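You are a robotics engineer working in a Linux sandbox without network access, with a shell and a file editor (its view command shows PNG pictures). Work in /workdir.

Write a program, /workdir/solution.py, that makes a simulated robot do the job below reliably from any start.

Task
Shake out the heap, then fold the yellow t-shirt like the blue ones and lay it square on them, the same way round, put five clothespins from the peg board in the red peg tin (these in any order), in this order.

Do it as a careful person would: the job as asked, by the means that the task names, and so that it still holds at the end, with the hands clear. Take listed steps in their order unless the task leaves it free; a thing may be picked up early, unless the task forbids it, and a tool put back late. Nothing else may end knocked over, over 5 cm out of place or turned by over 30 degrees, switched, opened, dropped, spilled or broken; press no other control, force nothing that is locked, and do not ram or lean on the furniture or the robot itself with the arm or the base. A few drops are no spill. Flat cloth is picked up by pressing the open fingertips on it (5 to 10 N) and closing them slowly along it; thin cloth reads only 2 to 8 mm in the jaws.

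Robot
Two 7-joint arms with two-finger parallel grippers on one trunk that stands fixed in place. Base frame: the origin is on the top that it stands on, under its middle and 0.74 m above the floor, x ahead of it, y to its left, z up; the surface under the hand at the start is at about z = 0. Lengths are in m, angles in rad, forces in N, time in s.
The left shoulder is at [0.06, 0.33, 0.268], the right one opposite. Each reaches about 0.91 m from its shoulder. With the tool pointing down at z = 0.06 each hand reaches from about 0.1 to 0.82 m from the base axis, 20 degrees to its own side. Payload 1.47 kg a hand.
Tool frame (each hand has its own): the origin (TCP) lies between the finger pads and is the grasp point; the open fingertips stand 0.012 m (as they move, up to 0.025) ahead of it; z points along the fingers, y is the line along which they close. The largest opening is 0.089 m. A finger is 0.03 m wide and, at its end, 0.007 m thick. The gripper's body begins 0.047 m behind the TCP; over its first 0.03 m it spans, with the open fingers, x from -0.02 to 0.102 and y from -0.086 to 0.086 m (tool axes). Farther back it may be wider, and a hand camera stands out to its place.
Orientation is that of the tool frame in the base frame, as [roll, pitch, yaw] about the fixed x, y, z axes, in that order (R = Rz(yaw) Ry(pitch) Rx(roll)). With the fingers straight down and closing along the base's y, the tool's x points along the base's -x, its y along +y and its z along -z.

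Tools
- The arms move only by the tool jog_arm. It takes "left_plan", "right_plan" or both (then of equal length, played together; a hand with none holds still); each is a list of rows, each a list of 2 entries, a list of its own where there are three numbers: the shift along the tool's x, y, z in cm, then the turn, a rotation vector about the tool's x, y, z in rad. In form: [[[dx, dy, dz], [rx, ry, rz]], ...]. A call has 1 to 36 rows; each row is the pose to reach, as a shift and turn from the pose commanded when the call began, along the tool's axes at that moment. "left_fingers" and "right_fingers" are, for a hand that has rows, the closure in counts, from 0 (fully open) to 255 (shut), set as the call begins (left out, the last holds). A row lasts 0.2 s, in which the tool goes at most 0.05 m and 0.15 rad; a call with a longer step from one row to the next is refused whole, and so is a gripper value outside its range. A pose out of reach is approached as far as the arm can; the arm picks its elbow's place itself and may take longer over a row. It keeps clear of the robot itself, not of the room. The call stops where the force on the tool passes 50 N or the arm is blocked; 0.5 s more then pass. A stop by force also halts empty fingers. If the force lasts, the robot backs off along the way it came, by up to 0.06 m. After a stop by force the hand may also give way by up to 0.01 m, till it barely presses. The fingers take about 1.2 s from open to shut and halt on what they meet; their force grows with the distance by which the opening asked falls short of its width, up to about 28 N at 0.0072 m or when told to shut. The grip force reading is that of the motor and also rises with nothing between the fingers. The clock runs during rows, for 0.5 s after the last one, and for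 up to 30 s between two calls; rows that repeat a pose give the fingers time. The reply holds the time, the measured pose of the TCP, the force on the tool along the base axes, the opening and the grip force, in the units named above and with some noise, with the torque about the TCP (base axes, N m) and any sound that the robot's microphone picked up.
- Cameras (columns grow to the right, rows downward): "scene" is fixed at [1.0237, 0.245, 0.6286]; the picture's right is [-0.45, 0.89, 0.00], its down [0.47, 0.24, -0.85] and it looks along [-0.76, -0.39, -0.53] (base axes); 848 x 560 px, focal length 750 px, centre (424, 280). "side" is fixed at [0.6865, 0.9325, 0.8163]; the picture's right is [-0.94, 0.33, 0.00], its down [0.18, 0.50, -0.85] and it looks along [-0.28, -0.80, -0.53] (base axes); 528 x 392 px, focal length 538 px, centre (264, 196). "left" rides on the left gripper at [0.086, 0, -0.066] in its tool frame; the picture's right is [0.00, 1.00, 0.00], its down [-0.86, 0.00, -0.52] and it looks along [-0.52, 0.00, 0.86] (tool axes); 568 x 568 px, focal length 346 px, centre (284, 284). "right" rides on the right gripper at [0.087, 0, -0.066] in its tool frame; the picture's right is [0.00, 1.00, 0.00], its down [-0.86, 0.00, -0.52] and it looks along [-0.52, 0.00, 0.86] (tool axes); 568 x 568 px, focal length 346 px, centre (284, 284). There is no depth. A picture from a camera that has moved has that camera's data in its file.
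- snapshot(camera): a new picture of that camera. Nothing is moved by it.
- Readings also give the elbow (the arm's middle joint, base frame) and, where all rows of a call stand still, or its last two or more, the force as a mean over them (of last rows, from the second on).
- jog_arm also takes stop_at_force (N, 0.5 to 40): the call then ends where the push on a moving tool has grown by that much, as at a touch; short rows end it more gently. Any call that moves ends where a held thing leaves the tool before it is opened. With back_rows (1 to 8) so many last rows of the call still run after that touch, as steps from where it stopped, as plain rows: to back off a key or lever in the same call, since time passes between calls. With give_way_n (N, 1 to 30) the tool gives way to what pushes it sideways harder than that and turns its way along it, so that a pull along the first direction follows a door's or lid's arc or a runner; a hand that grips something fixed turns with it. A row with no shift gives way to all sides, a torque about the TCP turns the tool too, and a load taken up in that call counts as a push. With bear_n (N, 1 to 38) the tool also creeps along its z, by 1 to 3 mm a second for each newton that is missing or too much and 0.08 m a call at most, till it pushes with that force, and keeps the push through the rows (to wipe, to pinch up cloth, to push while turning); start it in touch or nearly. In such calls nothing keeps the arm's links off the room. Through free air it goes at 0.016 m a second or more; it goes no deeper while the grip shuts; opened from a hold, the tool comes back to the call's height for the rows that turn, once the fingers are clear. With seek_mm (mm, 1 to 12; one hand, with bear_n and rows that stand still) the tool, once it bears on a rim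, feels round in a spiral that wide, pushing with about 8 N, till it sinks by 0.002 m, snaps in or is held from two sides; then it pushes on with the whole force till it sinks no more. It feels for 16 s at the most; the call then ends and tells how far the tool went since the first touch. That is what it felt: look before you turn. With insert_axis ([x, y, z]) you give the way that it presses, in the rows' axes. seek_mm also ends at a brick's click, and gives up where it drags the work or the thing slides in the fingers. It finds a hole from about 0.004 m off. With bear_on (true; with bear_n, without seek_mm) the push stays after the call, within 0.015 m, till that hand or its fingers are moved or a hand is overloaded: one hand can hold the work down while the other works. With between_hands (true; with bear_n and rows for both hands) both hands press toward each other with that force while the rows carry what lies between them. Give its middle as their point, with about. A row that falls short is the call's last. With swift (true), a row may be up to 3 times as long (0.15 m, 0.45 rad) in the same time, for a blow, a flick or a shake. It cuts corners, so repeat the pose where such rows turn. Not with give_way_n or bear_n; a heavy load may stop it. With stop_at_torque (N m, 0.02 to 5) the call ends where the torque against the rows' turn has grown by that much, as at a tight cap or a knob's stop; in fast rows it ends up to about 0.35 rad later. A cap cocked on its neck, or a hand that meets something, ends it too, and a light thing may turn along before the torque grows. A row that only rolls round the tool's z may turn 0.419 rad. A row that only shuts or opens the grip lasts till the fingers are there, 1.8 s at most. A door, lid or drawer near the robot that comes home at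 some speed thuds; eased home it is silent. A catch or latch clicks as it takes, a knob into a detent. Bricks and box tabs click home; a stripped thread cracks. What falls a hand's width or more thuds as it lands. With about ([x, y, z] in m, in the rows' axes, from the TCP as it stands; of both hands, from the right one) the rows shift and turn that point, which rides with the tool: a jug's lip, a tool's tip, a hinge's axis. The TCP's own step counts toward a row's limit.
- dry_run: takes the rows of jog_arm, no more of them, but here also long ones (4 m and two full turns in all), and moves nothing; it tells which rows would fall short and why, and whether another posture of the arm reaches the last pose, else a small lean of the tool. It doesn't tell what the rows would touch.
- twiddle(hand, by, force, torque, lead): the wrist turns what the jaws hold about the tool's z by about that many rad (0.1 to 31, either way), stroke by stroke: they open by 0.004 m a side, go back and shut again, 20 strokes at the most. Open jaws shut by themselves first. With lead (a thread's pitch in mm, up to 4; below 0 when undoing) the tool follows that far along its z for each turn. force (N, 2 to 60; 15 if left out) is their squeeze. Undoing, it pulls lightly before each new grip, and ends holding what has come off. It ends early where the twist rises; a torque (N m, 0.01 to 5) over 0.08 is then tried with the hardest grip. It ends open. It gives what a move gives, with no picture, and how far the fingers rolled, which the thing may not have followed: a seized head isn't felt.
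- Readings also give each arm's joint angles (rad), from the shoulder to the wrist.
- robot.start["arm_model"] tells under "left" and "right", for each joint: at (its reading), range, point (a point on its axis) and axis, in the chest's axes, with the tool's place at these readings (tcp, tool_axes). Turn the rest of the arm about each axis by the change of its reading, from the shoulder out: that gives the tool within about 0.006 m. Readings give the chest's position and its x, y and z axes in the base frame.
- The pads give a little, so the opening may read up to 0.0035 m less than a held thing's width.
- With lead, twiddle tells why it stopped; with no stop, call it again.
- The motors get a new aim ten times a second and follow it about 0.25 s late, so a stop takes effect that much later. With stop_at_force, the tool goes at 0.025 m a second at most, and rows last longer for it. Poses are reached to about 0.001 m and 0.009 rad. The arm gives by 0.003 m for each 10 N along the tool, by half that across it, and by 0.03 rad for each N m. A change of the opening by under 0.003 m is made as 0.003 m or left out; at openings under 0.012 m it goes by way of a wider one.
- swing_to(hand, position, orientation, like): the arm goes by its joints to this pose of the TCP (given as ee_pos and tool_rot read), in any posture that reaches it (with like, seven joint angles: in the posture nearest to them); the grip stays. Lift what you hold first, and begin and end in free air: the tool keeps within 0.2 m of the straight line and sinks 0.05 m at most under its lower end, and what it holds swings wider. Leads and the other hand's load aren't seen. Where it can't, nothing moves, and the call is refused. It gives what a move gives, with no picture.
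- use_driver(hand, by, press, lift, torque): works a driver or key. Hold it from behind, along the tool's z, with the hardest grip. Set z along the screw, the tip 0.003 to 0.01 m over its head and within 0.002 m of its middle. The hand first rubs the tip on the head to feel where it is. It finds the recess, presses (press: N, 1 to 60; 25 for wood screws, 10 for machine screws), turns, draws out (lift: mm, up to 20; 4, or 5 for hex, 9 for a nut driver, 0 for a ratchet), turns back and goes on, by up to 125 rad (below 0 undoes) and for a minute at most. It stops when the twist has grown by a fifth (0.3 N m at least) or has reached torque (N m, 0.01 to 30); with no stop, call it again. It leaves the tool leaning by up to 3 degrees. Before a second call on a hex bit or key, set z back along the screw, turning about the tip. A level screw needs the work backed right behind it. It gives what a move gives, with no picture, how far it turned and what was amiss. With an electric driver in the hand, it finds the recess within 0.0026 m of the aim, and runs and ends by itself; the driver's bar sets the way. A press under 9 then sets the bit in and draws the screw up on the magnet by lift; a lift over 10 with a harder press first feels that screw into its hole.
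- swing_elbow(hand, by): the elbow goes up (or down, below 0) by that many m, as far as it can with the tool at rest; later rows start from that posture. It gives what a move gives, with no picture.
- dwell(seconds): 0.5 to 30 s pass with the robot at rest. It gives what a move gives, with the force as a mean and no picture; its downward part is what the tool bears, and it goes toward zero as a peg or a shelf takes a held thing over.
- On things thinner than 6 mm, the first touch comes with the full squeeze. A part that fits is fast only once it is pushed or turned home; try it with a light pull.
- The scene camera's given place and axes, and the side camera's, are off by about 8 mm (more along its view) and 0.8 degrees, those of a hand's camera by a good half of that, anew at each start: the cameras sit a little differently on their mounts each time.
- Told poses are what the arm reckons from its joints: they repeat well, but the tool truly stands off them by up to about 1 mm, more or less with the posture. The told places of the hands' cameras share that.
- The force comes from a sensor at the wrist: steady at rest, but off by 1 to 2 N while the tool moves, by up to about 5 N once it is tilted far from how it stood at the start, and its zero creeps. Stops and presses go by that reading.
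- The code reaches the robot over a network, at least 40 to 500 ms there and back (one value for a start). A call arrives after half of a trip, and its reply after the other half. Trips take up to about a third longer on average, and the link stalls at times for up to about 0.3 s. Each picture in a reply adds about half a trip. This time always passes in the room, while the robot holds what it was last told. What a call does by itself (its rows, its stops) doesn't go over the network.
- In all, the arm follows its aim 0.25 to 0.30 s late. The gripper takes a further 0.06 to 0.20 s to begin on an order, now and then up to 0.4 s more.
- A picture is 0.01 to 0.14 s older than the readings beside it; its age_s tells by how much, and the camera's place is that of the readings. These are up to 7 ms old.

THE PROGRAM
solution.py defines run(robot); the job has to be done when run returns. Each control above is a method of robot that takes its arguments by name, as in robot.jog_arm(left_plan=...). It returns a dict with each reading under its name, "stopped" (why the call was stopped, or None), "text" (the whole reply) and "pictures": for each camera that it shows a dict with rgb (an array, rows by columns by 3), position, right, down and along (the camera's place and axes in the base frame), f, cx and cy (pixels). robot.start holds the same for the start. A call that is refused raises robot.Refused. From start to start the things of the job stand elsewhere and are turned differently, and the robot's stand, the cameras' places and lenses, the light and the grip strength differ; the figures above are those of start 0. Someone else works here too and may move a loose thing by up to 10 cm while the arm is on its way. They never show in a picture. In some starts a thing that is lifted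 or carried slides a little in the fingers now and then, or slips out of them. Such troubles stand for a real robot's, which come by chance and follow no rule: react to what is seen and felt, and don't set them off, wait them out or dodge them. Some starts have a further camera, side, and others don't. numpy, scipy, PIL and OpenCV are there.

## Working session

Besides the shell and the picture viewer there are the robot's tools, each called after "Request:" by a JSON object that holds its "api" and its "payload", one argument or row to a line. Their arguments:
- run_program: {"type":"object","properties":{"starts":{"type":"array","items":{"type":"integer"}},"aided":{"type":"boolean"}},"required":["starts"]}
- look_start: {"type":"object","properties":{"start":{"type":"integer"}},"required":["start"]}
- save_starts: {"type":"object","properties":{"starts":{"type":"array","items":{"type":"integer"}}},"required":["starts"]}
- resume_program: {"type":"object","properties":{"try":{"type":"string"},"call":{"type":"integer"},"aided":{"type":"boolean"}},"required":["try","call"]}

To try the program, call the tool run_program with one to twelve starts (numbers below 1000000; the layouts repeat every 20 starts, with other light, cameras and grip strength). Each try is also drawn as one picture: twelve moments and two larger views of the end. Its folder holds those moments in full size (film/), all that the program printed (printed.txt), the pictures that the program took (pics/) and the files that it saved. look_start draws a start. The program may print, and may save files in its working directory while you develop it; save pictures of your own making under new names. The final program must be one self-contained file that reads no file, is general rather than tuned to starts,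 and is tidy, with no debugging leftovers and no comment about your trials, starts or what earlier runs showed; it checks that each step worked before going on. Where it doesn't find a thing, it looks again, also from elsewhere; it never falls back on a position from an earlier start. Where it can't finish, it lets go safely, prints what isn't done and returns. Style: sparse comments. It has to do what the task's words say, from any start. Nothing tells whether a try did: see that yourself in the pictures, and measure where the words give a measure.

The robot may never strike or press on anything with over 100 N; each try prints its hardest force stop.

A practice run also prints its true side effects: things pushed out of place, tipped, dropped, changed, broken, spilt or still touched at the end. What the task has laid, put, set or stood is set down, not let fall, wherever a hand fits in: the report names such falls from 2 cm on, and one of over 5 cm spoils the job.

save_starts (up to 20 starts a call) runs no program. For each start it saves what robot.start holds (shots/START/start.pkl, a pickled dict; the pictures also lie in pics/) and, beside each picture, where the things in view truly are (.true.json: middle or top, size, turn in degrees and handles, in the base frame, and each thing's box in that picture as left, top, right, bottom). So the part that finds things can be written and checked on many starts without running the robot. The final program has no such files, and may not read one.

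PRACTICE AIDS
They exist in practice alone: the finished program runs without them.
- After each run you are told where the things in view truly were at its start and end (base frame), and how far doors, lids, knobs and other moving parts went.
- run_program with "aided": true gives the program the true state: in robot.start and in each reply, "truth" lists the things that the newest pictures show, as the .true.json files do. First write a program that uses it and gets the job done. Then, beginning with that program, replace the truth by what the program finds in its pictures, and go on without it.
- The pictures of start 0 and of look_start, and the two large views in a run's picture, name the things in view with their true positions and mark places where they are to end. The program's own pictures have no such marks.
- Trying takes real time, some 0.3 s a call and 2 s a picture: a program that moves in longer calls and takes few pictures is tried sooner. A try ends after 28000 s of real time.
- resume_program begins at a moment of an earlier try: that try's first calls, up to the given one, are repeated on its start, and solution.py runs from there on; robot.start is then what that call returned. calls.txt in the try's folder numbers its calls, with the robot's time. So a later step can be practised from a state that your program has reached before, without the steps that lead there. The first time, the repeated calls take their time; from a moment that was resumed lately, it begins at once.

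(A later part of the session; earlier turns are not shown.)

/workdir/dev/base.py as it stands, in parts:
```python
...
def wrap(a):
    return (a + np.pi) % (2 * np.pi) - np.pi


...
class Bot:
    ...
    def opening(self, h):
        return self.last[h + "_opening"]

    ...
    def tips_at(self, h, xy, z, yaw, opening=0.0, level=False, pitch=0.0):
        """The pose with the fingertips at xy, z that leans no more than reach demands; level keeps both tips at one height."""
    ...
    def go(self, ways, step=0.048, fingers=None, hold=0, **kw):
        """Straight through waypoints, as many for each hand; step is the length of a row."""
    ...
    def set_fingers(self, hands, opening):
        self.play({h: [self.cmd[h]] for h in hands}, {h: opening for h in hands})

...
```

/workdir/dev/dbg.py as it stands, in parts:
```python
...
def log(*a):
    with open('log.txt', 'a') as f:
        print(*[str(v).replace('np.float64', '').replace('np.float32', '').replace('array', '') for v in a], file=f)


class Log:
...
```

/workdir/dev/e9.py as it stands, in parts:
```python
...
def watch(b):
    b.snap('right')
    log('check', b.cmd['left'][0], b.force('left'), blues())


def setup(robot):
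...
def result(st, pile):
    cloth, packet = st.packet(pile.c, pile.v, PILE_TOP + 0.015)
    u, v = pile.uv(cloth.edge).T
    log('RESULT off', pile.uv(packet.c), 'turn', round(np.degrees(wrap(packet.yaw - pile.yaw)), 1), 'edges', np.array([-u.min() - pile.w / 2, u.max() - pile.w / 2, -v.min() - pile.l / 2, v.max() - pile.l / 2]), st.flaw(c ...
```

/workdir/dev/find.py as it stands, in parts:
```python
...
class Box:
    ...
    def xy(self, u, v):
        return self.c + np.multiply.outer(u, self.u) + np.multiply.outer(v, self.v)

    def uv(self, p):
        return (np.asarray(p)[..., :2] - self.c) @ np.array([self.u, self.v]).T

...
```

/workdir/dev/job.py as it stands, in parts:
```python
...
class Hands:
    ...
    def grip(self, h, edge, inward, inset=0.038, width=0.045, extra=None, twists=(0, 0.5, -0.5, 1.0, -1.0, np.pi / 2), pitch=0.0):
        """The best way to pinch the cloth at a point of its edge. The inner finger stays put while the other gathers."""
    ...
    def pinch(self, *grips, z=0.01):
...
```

```bash
cd /workdir/dev; cat see.py model.py
```

```text
RES, X0, Y0, NX, NY = 0.002, 0.0, -0.56, 420, 680
GRID = np.dstack(np.meshgrid(X0 + RES * np.arange(NX), Y0 + RES * np.arange(NY), indexing="ij"))


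def cell(xy):
    return (np.asarray(xy)[..., :2] - [X0, Y0]) / RES


def sample(field, xy):
    i = np.rint(cell(xy)).astype(int)
    return field[np.clip(i[..., 0], 0, NX - 1), np.clip(i[..., 1], 0, NY - 1)]


def finger_mask(pic, p, R, opening):
    mask = np.zeros(pic["rgb"].shape[:2], np.uint8)
    for s in (1, -1):
        rings = ((0.022, tip(opening) + 0.006, 0.014), (0.026, -0.02, 0.03), (0.04, -0.045, 0.06))
        pts = np.array([[a * x, s * (opening / 2 + y), z] for x, z, out in rings for a in (1, -1) for y in (-0.008, out)])
        cv2.fillConvexPoly(mask, cv2.convexHull(np.rint(project(pic, p + pts @ R.T)).astype(np.int32)), 1)
    red = cv2.GaussianBlur(pic["rgb"][..., 0], (0, 0), 1)
    mask &= grown(closed(red < 0.55 * np.percentile(red, 70), 5), 3)
    mask[-40:] = 1
    return mask


def plan_view(pic, z):
    """The picture as seen from straight above on the plane at height z, and where it is valid."""
    P = np.dstack([GRID, np.full((NX, NY), z)])
    u, v = project(pic, P).astype(np.float32).transpose(2, 0, 1)
    free = 1 - pic["fingers"]
    free[[0, -1]], free[:, [0, -1]] = 0, 0
    ok = (cv2.remap(free, u, v, cv2.INTER_NEAREST) > 0) & ((P - pic["position"]) @ pic["along"] > 0.02)
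    return cv2.remap(pic["rgb"], u, v, cv2.INTER_LINEAR), ok


def chroma(rgb):
    L = np.log(cv2.GaussianBlur(rgb.astype(np.float32), (0, 0), 0.7) + 4)
    return L[..., 0] - L[..., 1], L[..., 1] - L[..., 2]


def is_yellow(rg, gb):
    return (gb - 1.3 * rg > 0.25) & (gb > 0.55) & (rg > 0.05)


def tints(pic, z):
    """A plan view, its redness and warmth relative to the table's wood, and its valid part."""
    rgb, ok = plan_view(pic, z)
    rg, gb = chroma(rgb)
    wood = ok & ~is_yellow(rg, gb) & (rg > 0.12) & (rg < 0.7) & (gb > 0.12)
    if wood.sum() < 100:
        return rgb, 0 * rg, 0 * rg, ok & False
    return rgb, rg - np.median(rg[wood]), rg + gb - np.median((rg + gb)[wood]), ok


def disc(r):
    return cv2.getStructuringElement(cv2.MORPH_ELLIPSE, (2 * r + 1, 2 * r + 1))


def opened(mask, r):
    return cv2.morphologyEx(mask.astype(np.uint8), cv2.MORPH_OPEN, disc(r)) > 0


def closed(mask, r):
    return cv2.morphologyEx(mask.astype(np.uint8), cv2.MORPH_CLOSE, disc(r)) > 0


def grown(mask, r):
    return cv2.dilate(mask.astype(np.uint8), disc(r)) > 0


def blobs(mask):
    n, lab, stats, _ = cv2.connectedComponentsWithStats(mask.astype(np.uint8))
    return (lab == 1 + k for k in np.argsort(-stats[1:, 4]))


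def biggest(mask):
    return next(blobs(mask), mask & False)


def area(mask):
    return mask.sum() * RES ** 2


def outline(mask):
    c = max(cv2.findContours(mask.astype(np.uint8), cv2.RETR_EXTERNAL, cv2.CHAIN_APPROX_NONE)[0], key=len)[:, 0]
    return GRID[c[:, 1], c[:, 0]]


def hull(mask):
    out = np.zeros(mask.shape, np.uint8)
    if mask.any():
        cv2.fillConvexPoly(out, cv2.convexHull(cv2.findNonZero(mask.astype(np.uint8))), 1)
    return out > 0


def whole(mask, ok):
    return mask.any() and not (grown(mask, 2) & ~ok).any()


def distance(mask):
    """Distance to the mask, negative inside it."""
    outside, inside = (cv2.distanceTransform(m.astype(np.uint8), cv2.DIST_L2, 5) for m in (~mask, mask))
    return np.clip((outside - inside) * RES, -1, 1)


def shirt_mask(rgb, ok):
    """The yellow shirt and the red motif on its chest."""
    rg, gb = chroma(rgb)
    yellow = opened(ok & is_yellow(rg, gb), 1)
    near, motif = grown(biggest(yellow), 3), yellow & False
    for blob in blobs(opened(ok & (rg > 0.75), 1)):
        if area(blob) < 0.007 and near[grown(blob, 3) & ~blob].mean() > 0.5:
            motif |= blob
    return ndi.binary_fill_holes(biggest(closed(yellow | grown(motif, 1), 1))), motif


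class Cloth:
    """The yellow shirt in a picture from above."""

    def __init__(self, pic, z=0.004):
        self.pic = pic
        self.rgb, ok = plan_view(pic, z)
        self.mask, self.motif = shirt_mask(self.rgb, ok)
        self.area = area(self.mask)
        self.found = self.area > 0.004
        if self.found:
            self.whole = whole(self.mask, ok)
            self.edge = outline(self.mask)
            self.pts = GRID[self.mask]
            self.centre = self.pts.mean(0)
            self.fill = cv2.filter2D(self.mask.astype(np.float32), -1, disc(18) / np.float32(disc(18).sum()))

    def corner(self, guess, outward, r=0.04):
        near = self.edge[norm(self.edge - guess) < r]
        p = near[np.argmax(near @ outward)] if len(near) else None
        return p if p is not None and sample(self.fill, p) < 0.42 else None

    def hem(self, a, b, r=0.04):
        """The hem's corners, if they lie free near these two places."""
        along = unit(a - b)
        out = np.array([along[1], -along[0]])
        out *= np.sign(out @ (a - self.centre))
        a, b = self.corner(a, out + along, r), self.corner(b, out - along, r)
        return (a, b) if a is not None and b is not None and 0.25 < norm(a - b) < 0.36 else None

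    def inward(self, p, r=0.04):
        return unit(self.pts[norm(self.pts - p) < r].mean(0) - p)

    def ends(self):
        e = self.edge[::2]
        i, j = np.unravel_index(np.argmax(norm(e[:, None] - e)), (len(e), len(e)))
        return e[i], e[j]

    def tips(self):
        """Corners of the outline, sharpest first."""
        fill, out = sample(self.fill, self.edge), []
        for k in np.argsort(fill):
            if fill[k] < 0.48 and all(norm(self.edge[k] - p) > 0.04 for p in out):
                out.append(self.edge[k])
        return out


class Room:
    """What stands on the table besides the shirt, and where the table ends."""

    def __init__(self, posts):
        self.taken, self.bare = np.zeros((2, NX, NY), bool)
        self.posts = np.min([norm(GRID - p) for p in posts], 0)

    def update(self, pic):
        rgb, red, warm, ok = tints(pic, 0.0)
        ok &= ~grown(shirt_mask(rgb, ok)[0], 3) & (self.posts > 0.12)
        glare = rgb[..., 0] > 240
        thing = ndi.binary_fill_holes(opened(closed(opened(ok & ((warm < -0.3 - 0.2 * glare) | (red > 0.35)), 1), 6), 4))
        self.taken = np.where(ok, thing, self.taken)
        self.bare |= biggest(opened(ok & ~thing, 6))
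        table = hull(self.bare) | (GRID[..., 0] < 0.3)
        self.to_edge = distance(~table)
        self.to_thing = np.minimum(distance(self.taken & (self.to_edge > 0.012)), self.posts - 0.075)
# The flat shirt: u across it, v from the hem to the collar.
HALF = np.array([[0.158, 0.0], [0.158, 0.25], [0.2, 0.24], [0.25, 0.322], [0.135, 0.388], [0.052, 0.427], [0.03, 0.411]])
SHAPE = np.vstack([HALF, HALF[::-1] * [-1, 1]])
KEYS = np.array([[0.158, 0.0], [-0.158, 0.0], [0.25, 0.322], [-0.25, 0.322]])
MIDDLE = np.array([0.0, 0.215])


def clip(poly, n, d):
    s, out = poly @ n - d, []
    for k in range(len(poly)):
        if s[k - 1] * s[k] < 0:
            out.append(poly[k - 1] + (poly[k] - poly[k - 1]) * s[k - 1] / (s[k - 1] - s[k]))
        if s[k] <= 0:
            out.append(poly[k])
    return np.array(out)


def folded(a, d):
    """The shirt's parts and corners when it is folded once along a line."""
    n = np.array([np.cos(a), np.sin(a)])
    keys, shape = KEYS - MIDDLE, SHAPE - MIDDLE
    parts = [clip(shape, n, d), clip(shape, -n, -d)]
    over = lambda P: P - 2 * np.maximum(P @ n - d, 0)[:, None] * n
    return [over(p) for p in parts if len(p) > 2], over(keys)


def paint(polys, size=160, res=0.005):
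    im = np.zeros((size, size), np.uint8)
    for p in polys:
        cv2.fillPoly(im, [np.rint((p[:, ::-1] / res + size / 2) * 16).astype(np.int32)], 1, shift=4)
    return im > 0


def polar(mask):
    c = np.argwhere(mask).mean(0)
    im = cv2.warpPolar(mask.astype(np.float32), (24, 72), (c[1], c[0]), 72, cv2.INTER_LINEAR + cv2.WARP_FILL_OUTLIERS)
    return (c - len(mask) / 2) * 0.005, im * np.sqrt(np.arange(24) + 0.5)


class Fit:
    """The flat or once folded shirt that best explains an outline."""
    bank = None

    def __init__(self, cloth, flat=False):
        self.origin = cloth.centre
        self.seen = paint([cloth.edge - self.origin])
        if Fit.bank is None:
            lines = [(0.0, 0.4)] + [(a, d) for a in np.radians(np.arange(0, 360, 10)) for d in np.arange(-0.06, 0.2, 0.02)]
            views = [polar(paint(folded(a, d)[0])) for a, d in lines]
            Fit.bank = lines, [v[0] for v in views], np.array([v[1] for v in views])
        lines, mids, rings = Fit.bank
        rings = rings[:1] if flat else rings
        ring = polar(self.seen)[1]
        turns = np.array([np.roll(ring, k, 0).ravel() for k in range(72)])
        cost = (rings ** 2).sum((1, 2))[:, None] - 2 * rings.reshape(len(rings), -1) @ turns.T
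        tries = []
        for i, k in zip(*np.unravel_index(np.argsort(cost, None)[:400], cost.shape)):
            yaw = np.radians(5 * k)
            x = np.r_[-turn2(yaw) @ mids[i], yaw, lines[i]]
            keys = self.place(x)[1]
            if len(tries) < (3 if flat else 8) and all(self.apart(keys, self.place(t)[1]) > 0.07 for t in tries):
                tries.append(x)
        self.score, self.x = max((self.refine(x, flat) for x in tries), key=lambda r: r[0])
        parts, keys = self.place(self.x)
        self.parts = [p + self.origin for p in parts]  # DBG
        self.keys, self.up = keys + self.origin, turn2(self.x[2])[:, 1]

    @staticmethod
    def apart(a, b):
        return min(np.linalg.norm(a - b[o], axis=1).max() for o in ([0, 1, 2, 3], [1, 0, 3, 2]))

    def place(self, x):
        parts, keys = folded(x[3], x[4])
        T = turn2(x[2]).T
        return [p @ T + x[:2] for p in parts], keys @ T + x[:2]

    def match(self, x):
        m = paint(self.place(x)[0])
        return (m & self.seen).sum() / (m | self.seen).sum()

    def refine(self, x, flat):
        best, steps = self.match(x), np.diag([0.01, 0.01, 0.06, 0.08, 0.012])[:3 if flat else 5]
        for scale in (1, 0.5, 0.25):
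            for _ in range(8):
                before = best
                for s in np.vstack([steps, -steps]) * scale:
                    v = self.match(x + s)
                    if v > best:
                        best, x = v, x + s
                if best == before:
                    break
        return best, x
```

```bash
cd /workdir/dev; cat find.py peg.py main.py dbg.py mk.sh lg.sh fs.py pl.py
```

```text
def camera_offset(a, b):
    """How far the first of two views from one place, turned about the vertical, puts things off."""
    views = []
    for pic in (a, b):
        rgb, ok = plan_view(pic, 0.0)
        g = np.log(rgb.astype(np.float32).sum(2) + 30)
        g = np.clip(cv2.GaussianBlur(g, (0, 0), 0.8) - cv2.GaussianBlur(g, (0, 0), 4), -0.06, 0.06)
        near = norm(GRID - pic["position"][:2]) < 0.45 * pic["position"][2]
        views.append(g * (ok & near))
    i, j = np.rint(cell(a["position"])).astype(int)
    A, B = (np.pad(v, 160)[i:i + 320, j:j + 320] for v in views)
    score = cv2.matchTemplate(B, A[20:-20, 20:-20], cv2.TM_CCOEFF_NORMED)
    fine = cv2.resize(score, None, fx=5, fy=5, interpolation=cv2.INTER_CUBIC)
    shift = ((np.array(np.unravel_index(np.argmax(fine), fine.shape)) + 0.5) / 5 - 20.5) * RES
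    offset = np.linalg.solve(turn2(heading(b["right"]) - heading(a["right"])) - np.eye(2), shift)
    return offset if score.max() > 0.4 else np.zeros(2)


class Box:
    """A rectangle on the table: centre, axis along its length, width, length."""

    def __init__(self, centre, axis, width, length):
        self.c, self.v, self.w, self.l = np.asarray(centre, float), unit(axis), width, length
        self.u = np.array([self.v[1], -self.v[0]])
        self.yaw = heading(self.v)

    @staticmethod
    def round(mask, like=None):
        c, (l, w), a = cv2.minAreaRect(outline(mask).astype(np.float32))
        v = turn2(np.radians(a))[:, 0]
        if (w > l) if like is None else abs(v @ like) < 0.707:
            v, w, l = np.array([-v[1], v[0]]), l, w
        return Box(c, v if like is None or v @ like > 0 else -v, w + RES, l + RES)

    @staticmethod
    def snug(pts, like):
        """The smallest rectangle round an area, leaving out small tabs."""
        boxes = []
        for a in np.radians(np.arange(-25, 25.1, 0.5)):
            box = Box([0, 0], turn2(a) @ like, 0, 0)
            low, high = np.percentile(box.uv(pts), [2, 98], axis=0)
            boxes.append(Box(box.xy(*(low + high) / 2), box.v, *(high - low) / 0.94))
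        return min(boxes, key=lambda box: box.w * box.l)

    def xy(self, u, v):
        return self.c + np.multiply.outer(u, self.u) + np.multiply.outer(v, self.v)

    def uv(self, p):
        return (np.asarray(p)[..., :2] - self.c) @ np.array([self.u, self.v]).T

    def gap(self, p):
        d = np.abs(self.uv(p)) - [self.w / 2, self.l / 2]
        return norm(np.maximum(d, 0)) + np.minimum(d.max(-1), 0)


def blue_mask(pic):
    _, red, warm, ok = tints(pic, PILE_TOP - 0.006)
    core = biggest(opened(ok & (warm < -0.74), 12))
    if area(core) < 0.008:
        return core & False, ok
    return ndi.binary_fill_holes(biggest(opened(ok & grown(core, 12) & (warm < 0.62 * np.median(warm[core])), 2))), ok


def find_pile(pic):
    """The top blue shirt, with its axis from the collar to the fold."""
    mask, ok = blue_mask(pic)
    if not whole(mask, ok):
        return None
    box = Box.round(mask)
    if not (0.15 < box.w < 0.23 and 0.19 < box.l < 0.27):
        return None
    u, v = box.uv(GRID[mask]).T
    notch = [np.max(s * v[abs(u) < 0.4 * box.w]) - np.max(s * v[abs(u) < 0.006]) for s in (1, -1)]
    return Box(box.c, box.v * (-1 if notch[0] > notch[1] else 1), box.w, box.l)


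def tin_mask(pic):
    _, red, warm, ok = tints(pic, TIN_TOP)
    mask = ndi.binary_fill_holes(biggest(closed(opened(ok & (red > 0.35), 1), 2)))
    return mask & (area(mask) > 0.006), ok


def find_tin(pic):
    mask, ok = tin_mask(pic)
    box = Box.round(mask) if whole(mask, ok) else None
    return box if box and 0.085 < box.w < 0.14 and 0.125 < box.l < 0.185 else None


def tin_lies_at(pic, tin):
    _, red, _, ok = tints(pic, TIN_TOP)
    gap = tin.gap(GRID)
    inside, around = (np.mean(red[ok & (abs(gap - d) < 0.004)] > 0.3) for d in (-0.009, 0.011))
    log('peg check', round(inside, 2), round(around, 2))  # DBG
    return inside > 0.45 and around < 0.15


def peg_bars(pic):
    """Light wooden bars with shadow on both sides, and what each lies on."""
    rgb, red, warm, ok = tints(pic, 0.02)
    light = cv2.morphologyEx(np.log(rgb[..., :2].astype(np.float32).sum(2) + 20), cv2.MORPH_CLOSE, disc(1))
    wooden = (ok & (warm > -0.45) & (abs(red) < 0.3) & ~is_yellow(*chroma(rgb))).astype(np.float32)
    ticks = RES * np.arange(-28, 29)
    spots = np.dstack(np.meshgrid(ticks, ticks, indexing="ij"))
    best, angle = np.zeros((2, NX, NY), np.float32)

    def mean(field, *boxes):
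        kernels = [np.clip(0.5 - box.gap(spots) / RES, 0, 1).astype(np.float32) for box in boxes]
        return cv2.filter2D(field, -1, sum(s * k / k.sum() for s, k in zip((1, -1), kernels)))

    for a in np.radians(np.arange(0, 180, 6)):
        bar = Box([0, 0], turn2(a)[:, 0], 0.011, 0.094)
        steps = [mean(light, Box(bar.xy(0, 0), bar.v, 0.011, 0.08), Box(bar.xy(u, 0), bar.v, 0.004, 0.08)) for u in (-0.011, 0.011)]
        score = np.minimum(np.mean(steps, 0), 3 * np.min(steps, 0) + 0.1) * (mean(wooden, bar) > 0.7)
        angle[score > best] = a
        best = np.maximum(best, score)
    for _ in range(24):
        at = np.unravel_index(np.argmax(best), best.shape)
        if best[at] < 0.04:
            return
        bar = Box(GRID[at], turn2(angle[at])[:, 0], PEG, 0.096)
        bar.floor = BOARD_TOP * (np.median(warm[abs(bar.gap(GRID) - 0.008) < 0.003]) < -0.35)
        best[Box(bar.c, bar.v, 0.026, 0.08).gap(GRID) < 0] = 0
        yield bar


def peg_patterns():
    """The top of a clothespin in millimetres, with its neck: on its side, or upright with its slot; head either way."""
    v, u = np.mgrid[-53:54, -12:13]
    solid = (abs(u) < 7.5) & (abs(v) < 48) & (abs(v - 31.5) > 2)
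    shapes = [cv2.GaussianBlur(shape.astype(np.float32), (0, 0), 1) for shape in (solid, solid & ((abs(u) > 1) | (v > 4)))]
    return [(way, shape - cv2.GaussianBlur(shape, (0, 0), 4)) for shape in shapes for way in (1, -1)]


def match_peg(pic, bar):
    """The clothespin that lies about where this bar does, if there is one."""
    light = np.log(pic["rgb"][..., :2].astype(np.float32).sum(2) + 20)
    v, u = np.mgrid[-93:94, -22:23] * 0.001
    patterns, fits = peg_patterns(), []
    for a in np.radians(np.arange(-7.5, 8, 1.5)):
        frame = Box(bar.c, turn2(a) @ bar.v, 0, 0)
        x, y = project(pic, np.dstack([frame.xy(u, v), 0 * u + bar.floor + PEG - 0.001])).astype(np.float32).transpose(2, 0, 1)
        patch = cv2.remap(light, x, y, cv2.INTER_LINEAR, borderMode=cv2.BORDER_REPLICATE)
        sharp = np.tanh((patch - cv2.GaussianBlur(patch, (0, 0), 4)) / 0.15)
        for way, pattern in patterns:
            _, score, _, (i, j) = cv2.minMaxLoc(cv2.matchTemplate(sharp, pattern[::way], cv2.TM_CCOEFF_NORMED))
            fits.append((score, frame.xy(u[0, i + 12], v[j + 53, 0]), frame.v, patch[j:j + 107, i + 7:i + 18].mean(1)[::way]))
    score, centre, axis, spine = max(fits, key=lambda fit: fit[0])
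    neck = 80 + np.argmin(spine[80:90])
    if score < 0.53 or min(spine[neck - 8:neck].max(), spine[neck:neck + 9].max()) - spine[neck] < 0.15:
        return None
    peg = Box(centre, axis, PEG, 0.096)
    peg.score, peg.floor = score, bar.floor
    return peg


def find_pegs(pic):
    pegs = []
    for peg in sorted(filter(None, (match_peg(pic, bar) for bar in peg_bars(pic))), key=lambda peg: -peg.score):
        if norm(peg.c - pic["position"][:2]) < 0.58 * pic["position"][2] and all(other.gap(peg.c) > 0.003 for other in pegs):
            pegs.append(peg)
    return pegs


def shirt_frame(cloth, fit):
    """The flat shirt's own axes, from the middle of its hem toward its collar."""
    frame = Box(fit.keys[:2].mean(0), fit.up, 0, 0)
    for _ in range(3):
        u, v = frame.uv(cloth.edge).T
        sides = [np.median(u[(v > 0.04) & (v < 0.2) & (k * u > 0.06)]) for k in (1, -1)]
        neck = np.mean([cloth.edge[np.argmax(np.where((k * u > 0.02) & (k * u < 0.08), v, -1))] for k in (1, -1)], 0)
        waist = frame.xy(np.mean(sides), 0.12)
        hem = waist + unit(neck - waist) * (np.median(v[(abs(u) < 0.12) & (v < 0.1)]) - 0.12)
        frame = Box(hem, neck - waist, sides[0] - sides[1], norm(neck - hem))
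    return frame


def motif_shows(pic, xy, z):
    """Whether this camera sees the motif on a shirt that hangs from its hem."""
    across, drop = np.meshgrid(np.arange(-0.07, 0.07, 0.003), np.arange(0.17, 0.34, 0.003))
    u, v = project(pic, np.dstack([xy[0] + 0 * drop, xy[1] + across, z - drop])).astype(np.float32).transpose(2, 0, 1)
    rg, gb = chroma(cv2.remap(pic["rgb"], u, v, cv2.INTER_LINEAR))
    log('motif', round((rg > np.median(rg) + 0.4).mean(), 3), 'yellow', round(is_yellow(rg, gb).mean(), 2))  # DBG
    return (rg > np.median(rg) + 0.4).mean() > 0.04


class Pegger:
    """Puts the clothespins in the tin with the right hand."""
    PLACES = ((0.58, -0.24), (0.58, -0.06), (0.36, -0.06), (0.38, -0.3), (0.58, -0.38), (0.22, -0.06), (0.42, 0.14))
    # Across the tin, turn, height: three side by side, then two on top of them.
    SLOTS = ((-0.015, 0, 0.001), (0.015, 0, 0.001), (0, 0, 0.014), (-0.015, 0.4, 0.017), (0.015, 0.4, 0.017))

    def __init__(self, bot):
        self.bot, self.tin, self.held = bot, None, None
        self.placed = self.misses = 0

    def run(self):
        b, pegs, peg = self.bot, [], None
        b.go({"left": [b.above("left", 0.2), REST]}, step=0.1)
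        b.calibrate("right", self.PLACES[0], 0.36, np.pi / 2)
        for _ in range(18):
            try:
                self.find_tin()
                pegs = pegs or self.find_pegs([peg.c] if self.misses and peg else [])
                if not pegs:
                    break
                peg = pegs.pop(self.misses // 2 % len(pegs))
                self.put(self.pick(peg))
                self.placed, self.misses = self.placed + 1, 0
            except Mishap as mishap:
                log('MISHAP', mishap)  # DBG
                pegs, self.misses = [], self.misses + 1
                self.recover()
        else:
            raise Mishap("a clothespin could not be put in the tin")
        if self.placed < len(self.SLOTS):
            raise Mishap(f"only {self.placed} clothespins were put in the tin, and no more were found")

    def find_tin(self):
        places = ([self.tin.c] if self.tin else []) + list(self.PLACES[2:] + self.PLACES[:2])
        for _ in range(10):
            xy = places.pop(0)
            pic = self.bot.view("right", xy, 0.36)
            tin, mask = find_tin(pic), tin_mask(pic)[0]
            if tin and norm(tin.c - xy) < 0.035:
                log('peg tin', tin.c, round(np.degrees(tin.yaw), 1), round(tin.w, 3), round(tin.l, 3), true('red peg tin'))  # DBG
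                self.tin = tin
                return
            places = ([GRID[mask].mean(0)] if mask.any() else []) + places + [xy]
        raise Mishap("the tin was not found")

    def find_pegs(self, first):
        for xy in first + list(self.PLACES[:1 if self.placed >= len(self.SLOTS) else None]):
            pegs = [peg for peg in find_pegs(self.bot.view("right", xy, 0.38)) if self.tin.gap(peg.c) > 0]
            log('peg seen', [(p.c, round(np.degrees(p.yaw)), round(p.score, 2), p.floor) for p in pegs])  # DBG
            if pegs:
                return sorted(pegs, key=lambda peg: norm(peg.c - self.tin.c))
        return []

    def pose(self, xy, z, yaw):
        az = self.bot.azimuth("right", xy)
        return self.bot.tips_at("right", xy, z, az + wrap(2 * (yaw - az)) / 2, PEG, True)

    def lower(self, xy, z, yaw):
        """Go down gently; gives the height at which the fingertips came to rest."""
        b = self.bot
        goal = self.pose(xy, z, yaw)
        b.go({"right": [goal]}, step=0.005, stop_at_force=5)
        return z + b.pose("right")[0][2] - goal[0][2]

    def pick(self, peg):
        """Take a clothespin across its middle, or after a miss nearer an end; gives how far from the middle."""
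        b, h = self.bot, "right"
        b.go({h: [b.above(h, 0.13), self.pose(peg.c, 0.12, peg.yaw)]}, step=0.1, fingers={h: WIDE}, hold=1)
        peg = match_peg(b.snap(h), peg)
        if not peg:
            raise Mishap("the clothespin is gone from its place")
        log('peg pick', peg.c, round(np.degrees(peg.yaw)), round(peg.score, 2), peg.floor, true('clothespin', peg.c))  # DBG
        along = (0, 0, 0.018, -0.018)[self.misses % 4]
        xy = peg.c + along * unit(b.cmd[h][1][:2, 0])
        b.go({h: [self.pose(xy, z, peg.yaw) for z in (0.07, peg.floor + 0.022)]}, step=0.025, fingers={h: 0.028 if self.misses > 1 else 0.036})
        if self.lower(xy, peg.floor + 0.003, peg.yaw) > peg.floor + 0.012:
            raise Mishap("a finger met something beside the clothespin")
        b.set_fingers([h], 0)
        if not 0.008 < b.opening(h) < 0.021:
            raise Mishap("the grip missed the clothespin")
        self.held = peg
        b.go({h: [self.pose(xy, 0.085, peg.yaw)]}, step=0.025)
        return along

    def put(self, along):
        b, h = self.bot, "right"
        across, turn, height = self.SLOTS[min(self.placed, len(self.SLOTS) - 1)]
        for _ in range(4):
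            yaw = self.tin.yaw % np.pi + turn
            xy = self.tin.c + across * turn2(yaw)[:, 1]
            xy = xy + along * unit(self.pose(xy, 0, yaw)[1][:2, 0])
            b.go({h: [self.pose(xy, z, yaw) for z in (0.085, TIN_TOP + 0.015)]}, hold=1)
            if tin_lies_at(b.snap(h), self.tin) and self.lower(xy, TIN_FLOOR + height + 0.003, yaw) < TIN_TOP - 0.006:
                break
            self.find_tin()
        else:
            raise Mishap("the clothespin would not go into the tin")
        log('peg put', self.placed, b.cmd[h][0], 'opening', b.opening(h))  # DBG
        if b.opening(h) < 0.008:
            raise Mishap("the clothespin slipped")
        self.let_go()

    def let_go(self):
        b, h = self.bot, "right"
        b.set_fingers([h], max(b.opening(h), PEG) + 0.009)
        b.go({h: [b.above(h, 0.12)]}, step=0.025)
        self.held = None

    def recover(self):
        """After a mishap: put back what is still held, open, and rise."""
        b, h, peg = self.bot, "right", self.held
        if peg and b.opening(h) > 0.008:
            b.go({h: [b.above(h, 0.11)] + [self.pose(peg.c, z, peg.yaw) for z in (0.085, 0.03)]})
            self.lower(peg.c, peg.floor + 0.003, peg.yaw)
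        self.let_go()


P = dict(Ws=-0.001, Wh=0.007, dv=0.01, sv=0.1, hv=0.04, top=0.234, hin=0.028, slant=0.15, wide=0.004, fan=0.25, turn=-0.065, lead=[-0.005, 0.011], tries=14)


def run(robot):
    robot = Log(robot)  # DBG
    bot = Bot(robot)
    hands = Hands(bot)
    stacker = Stacker(hands)
    hands.survey()
    pile = stacker.find_pile()
    for ease in (0, 0.002):
        try:
            cloth, frame = Spreader(hands).run()
            log('FOLD')  # DBG
            Folder(hands, pile).run(cloth, frame)
            stacker.run(frame, ease)
            break
        except Mishap as mishap:
            log('redo', mishap)  # DBG
            hands.let_go()
MODEL = {'arm_model': {'left': {'at': [0.70023, -0.29915, 0.11676, 1.93208, 0.03456, 1.50744, -2.33263], 'range': [[-3.05433, 3.05433], [-2.02458, 2.05949], [-3.05433, 3.05433], [-0.05236, 3.15905], [-3.05433, 3.05433], [-1.65806, 3.10669], [-3.05433, 3.05433]], 'point': [[0.06, 0.33, 0.0], [0.06, 0.33, 0.0], [-0.006, 0.3856, 0.28], [0.0281, 0.3489, 0.2954], [0.2654, 0.096, 0.3508], [0.2654, 0.096, 0.3508], [0.3178, 0.041, 0.2537]], 'axis': [[0.0, 0.0, -1.0], [0.6443, 0.7647, 0.0], [0.2254, -0.1899, -0.9556], [0.7251, 0.6878, 0.0343], [-0.6884, 0.7225, 0.064], [0.724, 0.6898, -0.0001], [0.0006, -0.0004, 1.0]], 'slides': [False, False, False, False, False, False, False], 'tcp': [0.3177, 0.041, 0.1039], 'tool_axes': [[-1.0, 0.0007, 0.0006], [0.0007, 1.0, 0.0004], [-0.0006, 0.0004, -1.0]]}, 'right': {'at': [1.21876, -0.91857, -0.6737, 2.25758, -0.52081, 1.66539, -2.42863], 'range': [[-3.05433, 3.05433], [-2.02458, 2.05949], [-3.05433, 3.05433], [-0.05236, 3.15905], [-3.05433, 3.05433], [-1.65806, 3.10669], [-3.05433, 3.05433]], 'point': [[0.06, -0.33, 0.0], [0.06, -0.33, 0.0], [-0.0203, -0.5486, 0.1779], [0.019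, -0.5365, 0.2105], [0.2974, -0.347, 0.3101], [0.2974, -0.347, 0.3101], [0.3549, -0.2972, 0.2131]], 'axis': [[0.0, 0.0, 1.0], [-0.9387, 0.3448, 0.0], [-0.2741, -0.746, 0.6069], [-0.603, 0.6249, 0.4959], [0.7531, 0.6509, 0.0955], [-0.654, 0.7565, 0.0006], [0.0004, 0.0012, -1.0]], 'slides': [False, False, False, False, False, False, False], 'tcp': [0.3549, -0.297, 0.0633], 'tool_axes': [[-1.0, 0.0001, -0.0004], [0.0001, 1.0, 0.0012], [0.0004, 0.0012, -1.0]]}}, 'chest axes': [[1.0, -0.0002, 0.0], [0.0002, 1.0, 0.0], [0.0, 0.0, 1.0]], 'chest position': [-0.0001, 0.0001, 0.2681]}
np.set_printoptions(precision=3, suppress=True, linewidth=220)


def log(*a):
    with open('log.txt', 'a') as f:
        print(*[str(v).replace('np.float64', '').replace('np.float32', '').replace('array', '') for v in a], file=f)


class Log:
    def __init__(self, robot):
        self._r, self.start, self.Refused, self._t0, self._n = robot, robot.start, robot.Refused, time.time(), 0
        self.truth = robot.start.get('truth', [])
        Log.me = self

    def __getattr__(self, name):
        fn = getattr(self._r, name)

        def call(**kw):
            try:
                r = fn(**kw)
            except self.Refused as e:
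                self._n += 1
                log('REFUSED', name, e)
                raise
            self._n += 1
            self.truth = r.get('truth', self.truth)
            s = f"[{self._n}] {name} real={time.time() - self._t0:.0f} t={r.get('time_s')} "
            s += ' '.join(f'{k}={len(v) if k.endswith("plan") else v}' for k, v in kw.items() if k not in ('position', 'orientation', 'like', 'about'))
            if r.get('stopped'):
                s += ' STOP:' + str(r['stopped'])
            for h in HANDS:
                if (h + '_plan' in kw or kw.get('hand') == h) and h + '_ee_pos' in r:
                    s += f"\n      {h[0]} p={r[h + '_ee_pos']} o={r[h + '_opening']} F={r[h + '_wrist_force']} q={r[h + '_joint angles']} ez={r[h + '_elbow'][2]}"
            extra = [l for l in r['text'].split('\n') if not l.startswith(('left_', 'right_', 'chest', 'time_s', 'taken', 'left joints', 'right joints'))]
            if extra:
                s += '\n      ' + ' | '.join(extra)
            log(s)
            return r
        return call

    def tee(self):
        return next((t for t in self.truth if 'yellow' in t['name']), None)


def tee():
    t = Log.me.tee()
    return '' if t is None else f"\n   TRUE c={t['centre']} own={t['own_corners']} neck={t['neck']} top={t['top_z']} corners={t['corners']}"
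def true(name, near=(0, 0)):
    ts = [t for t in Log.me.truth if t['name'] == name]
    if not ts:
        return ''
    t = min(ts, key=lambda t: norm(np.array(t.get('centre', t.get('top', [9, 9]))[:2]) - near))
    return f"TRUE {t.get('centre')} {t.get('yaw', '')}"


#!/bin/bash
cd /workdir/dev; cat base.py kin.py see.py model.py find.py dbg.py job.py peg.py "$@" > ../solution.py; python3 -m py_compile ../solution.py; date
#!/bin/bash
# lg.sh run starts...: short logs
r=$1; shift
for s in "$@"; do echo "== $s"; awk '/^\[/{n=$1} /^(STATE|MISHAP|motif|ready|FOLD|packet|RESULT|REFUSED|peg|PEG|check|redo)/{print n, $0}' /workdir/runs/${r}_start$s/log.txt | sed -E 's/corners.*len/len/; s/hem \(\(.*\)\) len/hem YES len/; s/STATE //; s/flat False //' | cut -c1-${W:-150}; done
# fs.py run starts: the last N plan views of each try, cropped round the shirt
exec(open('/workdir/dev/lib.py').read())
pre=sys.argv[1]; N=int(os.environ.get('N',8)); E=int(os.environ.get('E',0)); rows=[]
for s in sys.argv[2:]:
    ims=[]
    fs=[f for f in pics(f'{pre}_start{s}','left') if load(f)['along'][2]<-0.95]
    for f in fs[len(fs)-N-E:len(fs)-E]:
        p=loadp(f); c=Cloth(p)
        if not c.found: continue
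        big=c.area>0.055; r=0.25 if big else 0.16; z=0.055 if c.centre[1]>0.41 else 0.004 if big else 0.018
        m=Cloth(p,z).centre
        ims.append(label(ortho(p,z,x=(m[0]-r,m[0]+r),y=(m[1]-r,m[1]+r),res=2*r/(1880//N)),s+' '+os.path.basename(f)[:3]))
    rows.append(ims)
tile(rows)
# pl.py run starts: the last picture of the pile with the pile's outline from before
exec(open('/workdir/dev/lib.py').read())
ims=[]
for d in sys.argv[1:]:
    fs=[f for f in pics(d,'left') if load(f)['along'][2]<-0.95]
    Bs=[find_pile(loadp(f)) for f in fs if load(f)['position'][1]>0.4 and load(f)['position'][2]<0.58]
    Bs=[B for B in Bs if B]
    if not Bs: continue
    B=Bs[-1]; p=loadp(fs[-1]); r=0.0011
    im=ortho(p,0.042,x=(B.c[0]-0.17,B.c[0]+0.17),y=(B.c[1]-0.17,B.c[1]+0.17),res=r)
    q=B.xy(np.array([1,1,-1,-1])*B.w/2,np.array([1,-1,-1,1])*B.l/2); q=np.rint((B.c+0.17-q)/r)[:,::-1].astype(np.int32)
    im=label(im,d); cv2.polylines(im,[q],True,(255,0,255),1); ims.append(im)
tile([ims[i:i+6] for i in range(0,len(ims),6)])
```

```bash
cd /workdir/runs/024_start6/pics; python3 -c "
from PIL import Image
import glob
fs=sorted(glob.glob('*_right.png'))+['223_left.png','193_left.png']
W=Image.new('RGB',(4*426,3*426))
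for i,f in enumerate(fs):
    W.paste(Image.open(f).resize((426,426)),(i%4*426,i//4*426))
W.save('/workdir/tmp/a.png')
"
```

```text
(no output)
```

View /workdir/tmp/a.png

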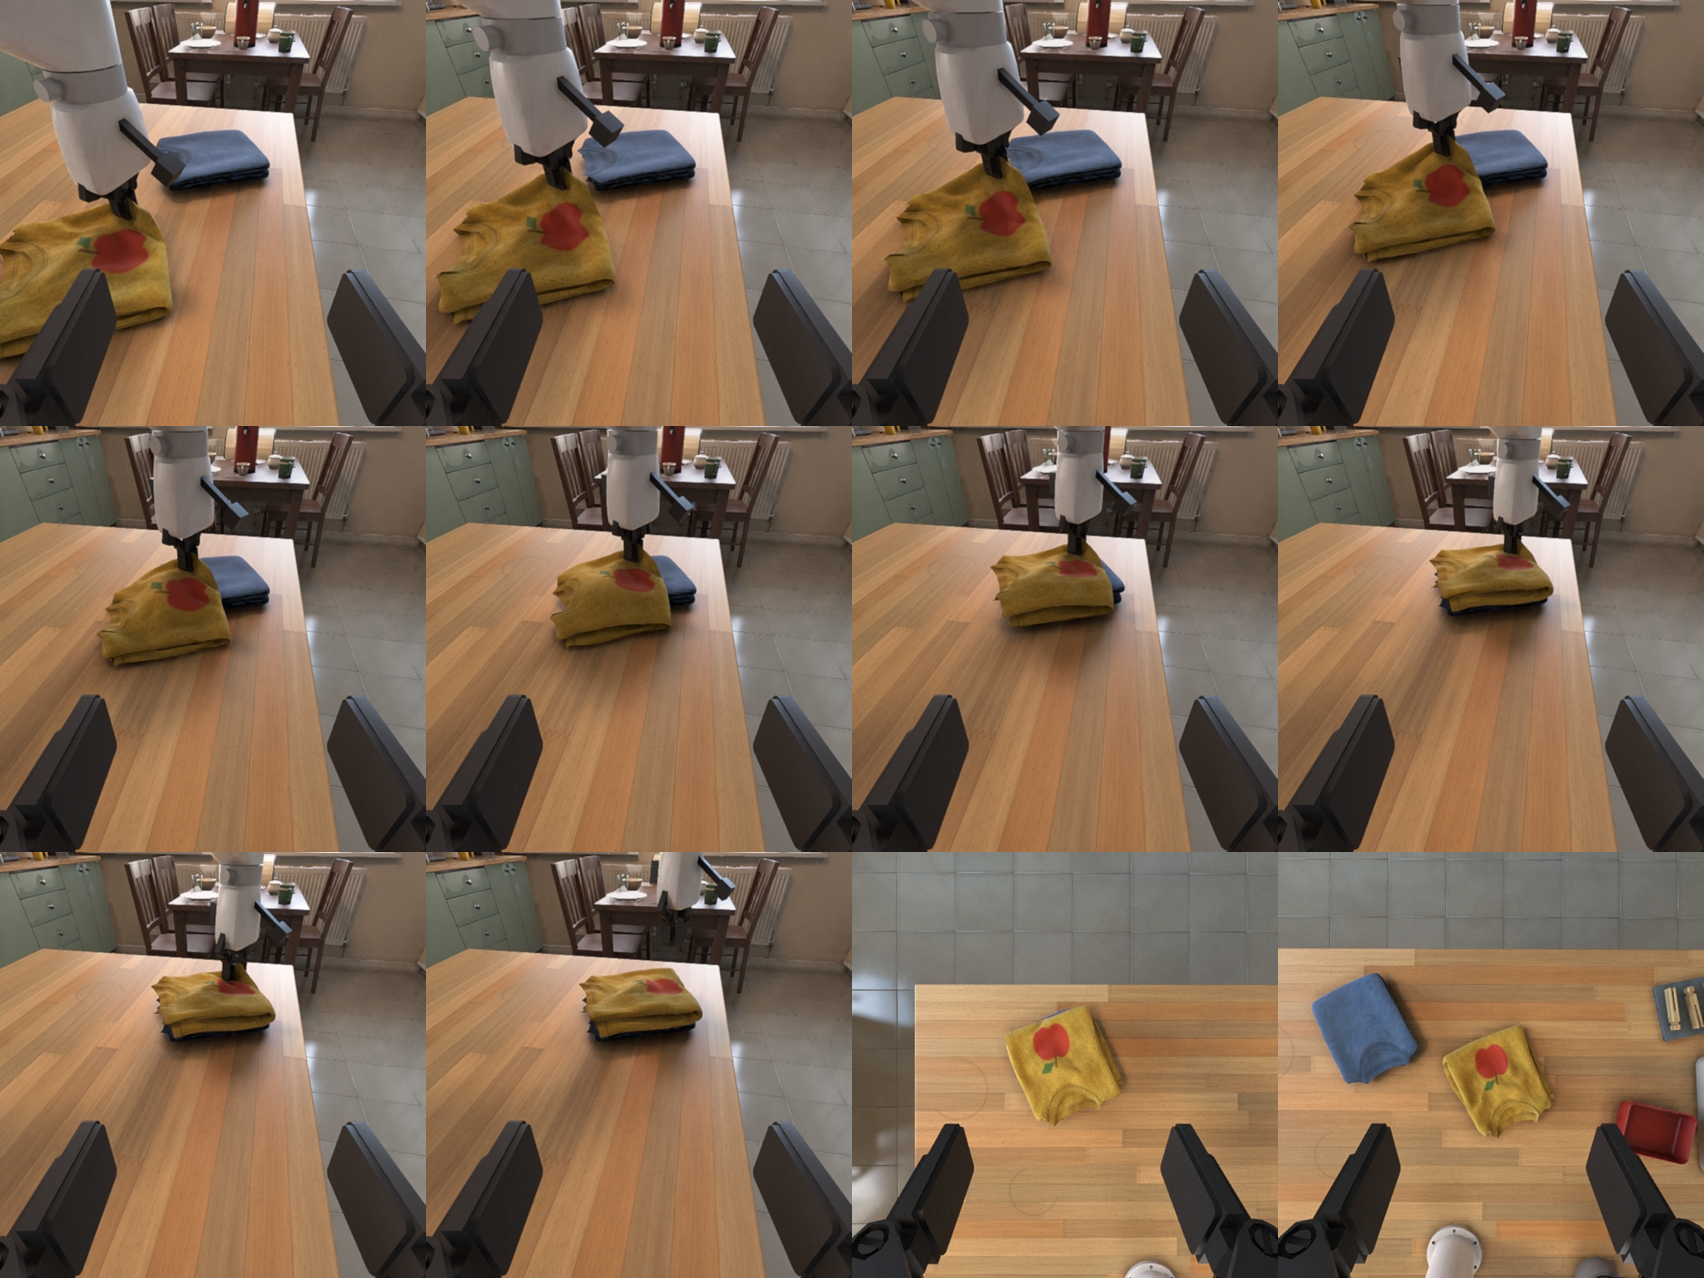

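```bash
cd /workdir/dev; cat > x2.py <<'EOF'
def run(robot):
    robot = Log(robot)
    b, hands, st, pile, cloth, packet = setup(robot)
    h = 'left'
    u, v = packet.uv(cloth.edge).T
    edge = packet.xy(0, v[abs(u) < 0.02].max())
    g = hands.grip(h, edge, -packet.v, inset=0.04, width=0.06, twists=(0,))
    hands.pinch(g, z=0.02)
    log('check opening', b.opening(h))
    gv = packet.uv(g.at)[1]
    L = gv + packet.l / 2
    turn = wrap(pile.yaw - packet.yaw)
    def arc(box, z0, a, yaw, back=0.0):
        return b.tips_at(h, box.xy(0, gv - L + L * np.cos(a) - back), z0 + L * np.sin(a), yaw, level=True)
    b.go({h: [arc(packet, 0.01, a, g.yaw) for a in (0.3, 0.6)]}, step=0.03)
    watch(b)
    b.go({h: [arc(packet, 0.01, a, g.yaw) for a in (0.9, 1.2)] + [arc(packet, 0.09, 1.57, g.yaw)]}, step=0.03, hold=2)
    watch(b)
    b.go({h: [arc(pile, 0.09, 1.57, g.yaw + turn, 0.02)]}, step=0.03, hold=3)
    watch(b)
    for a, z0, back in ((1.4, 0.062, 0.015), (1.1, 0.055, 0.015), (0.8, 0.052, 0.012), (0.5, 0.052, 0.008), (0.25, 0.052, 0.004), (0.0, 0.056, 0)):
        b.go({h: [arc(pile, z0, a, g.yaw + turn, back)]}, step=0.025)
        watch(b)
    end = pile.xy(0, gv)
    b.set_fingers([h], 0.04)
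    b.go({h: [b.tips_at(h, end + s * pile.v, z, g.yaw + turn, 0.04, True) for s, z in ((0.04, 0.062), (0.05, 0.12))]}, step=0.03)
    watch(b)
    result(st, pile)
EOF
./mk.sh e9.py x2.py
cat > strip.py <<'EOF'
import sys,glob
from PIL import Image
rows=[]
for d in sys.argv[1:]:
    fs=sorted(glob.glob(f'/workdir/runs/{d}/pics/*_right.png'))+sorted(glob.glob(f'/workdir/runs/{d}/pics/*_left.png'))[-1:]
    rows+=fs
n=4 if len(rows)<=12 else 6
s=1700//n
W=Image.new('RGB',(n*s,-(-len(rows)//n)*s))
for i,f in enumerate(rows):
    im=Image.open(f)
    W.paste((im.crop((20,0,440,420)) if 'right' in f else im.crop((130,130,430,430))).resize((s,s)),(i%n*s,i//n*s))
W.save('/workdir/tmp/a.png')
EOF
```

```text
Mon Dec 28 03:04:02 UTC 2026
```

Request:
{"api": "resume_program", "payload": {
  "try": "023_start6",
  "call": 146,
  "aided": true
}}

```text
start 6: the program ran to its end; ended at 385 s after 40 calls; force stops 0; side effects: none; picture: runs/025_start6/film.png
truly, at the start (base frame, m): yellow t-shirt middle [0.549, 0.137, 0.032], its own corners (two of the hem, then the upper outer ends) [[0.545, 0.216, 0.001], [0.553, 0.144, 0.001], [0.451, 0.087, 0.001], [0.626, 0.192, 0.001]], the middle of its top edge [0.526, 0.052, 0.006], 21% lying open; clothespin middle [0.624, -0.168, 0.016], turned -172.0 degrees; peg tin top [0.349, -0.115, 0.004], turned 77.0 degrees; clothespin middle [0.662, -0.352, 0.016], turned 16.0 degrees; clothespin middle [0.646, -0.308, 0.016], turned 9.0 degrees; clothespin middle [0.642, -0.26, 0.016], turned -167.0 degrees; clothespin middle [0.628, -0.215, 0.016], turned 14.0 degrees; washing tub middle [0.385, -0.32, 0.035], turned 2.0 degrees; red peg tin middle [0.349, -0.115, 0.025], turned 77.0 degrees; peg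 board middle [0.64, -0.261, 0.004], turned 12.0 degrees
truly, at the end (base frame, m): yellow t-shirt middle [0.58, 0.53, 0.06], its own corners (two of the hem, then the upper outer ends) [[0.508, 0.468, 0.045], [0.486, 0.542, 0.049], [0.551, 0.566, 0.067], [0.57, 0.474, 0.069]], the middle of its top edge [0.48, 0.515, 0.043], 27% lying open; clothespin middle [0.624, -0.168, 0.016], turned -172.0 degrees; peg tin top [0.349, -0.115, 0.004], turned 77.0 degrees; clothespin middle [0.662, -0.352, 0.016], turned 16.0 degrees; clothespin middle [0.646, -0.308, 0.016], turned 9.0 degrees; clothespin middle [0.642, -0.26, 0.016], turned -167.0 degrees; clothespin middle [0.628, -0.215, 0.016], turned 14.0 degrees; washing tub middle [0.385, -0.32, 0.035], turned 2.0 degrees; red peg tin middle [0.349, -0.115, 0.025], turned 77.0 degrees
```

```bash
cd /workdir/dev; W=220 ./lg.sh 025 6 | tail -40; python3 strip.py 025_start6
```

```text
== 6
[8] check [([0.571, 0.527, 0.031], 116.0)]
[10] packet [0.458 0.228] 26.5 size 0.197 0.21 outer 0.204 0.223 fill 0.948 out 0.011 motif 0.0039 [0.004 0.048] 
[16] check opening 0.0073
[18] check [0.489 0.245 0.125] [-0.2 -0.2 -1. ] [([0.571, 0.527, 0.031], 116.0), ([0.569, 0.537, 0.01], 113.0)]
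[20] check [0.364 0.181 0.287] [-0.2  0.3 -0.9] []
[22] check [0.461 0.475 0.287] [ 0.2  0.2 -1.2] [([0.571, 0.527, 0.031], 116.0), ([0.569, 0.537, 0.01], 113.0)]
[24] check [0.492 0.49  0.257] [ 0.5  0.6 -0.9] [([0.571, 0.527, 0.031], 116.0), ([0.569, 0.537, 0.01], 113.0)]
[26] check [0.536 0.511 0.233] [-0.4  0.2 -0.9] [([0.571, 0.527, 0.031], 116.0), ([0.569, 0.537, 0.01], 113.0)]
[28] check [0.577 0.53  0.2  ] [-0.1  0.2 -0.8] [([0.571, 0.527, 0.031], 116.0), ([0.569, 0.537, 0.01], 113.0)]
[30] check [0.608 0.545 0.159] [ 0.   0.5 -0.7] [([0.571, 0.527, 0.031], 116.0), ([0.569, 0.537, 0.01], 113.0)]
[32] check [0.626 0.554 0.12 ] [ 0.1  0.3 -0.7] [([0.571, 0.527, 0.031], 116.0), ([0.569, 0.537, 0.01], 113.0)]
[34] check [0.635 0.558 0.081] [-0.4  0.5  0.2] [([0.571, 0.527, 0.031], 116.0), ([0.569, 0.537, 0.01], 113.0)]
[37] check [0.68  0.579 0.142] [ 0.   0.3 -1.1] [([0.571, 0.527, 0.031], 116.0), ([0.569, 0.537, 0.01], 113.0)]
[40] packet [0.573 0.528] 21.0 size 0.183 0.204 outer 0.19 0.214 fill 0.954 out 0.007 motif 0.0033 [0.    0.058] 
[40] RESULT off [ 0.    -0.001] turn -4.5 edges [ 0.001  0.007  0.003 -0.004] the folded shirt does not show its chest smoothly []
```

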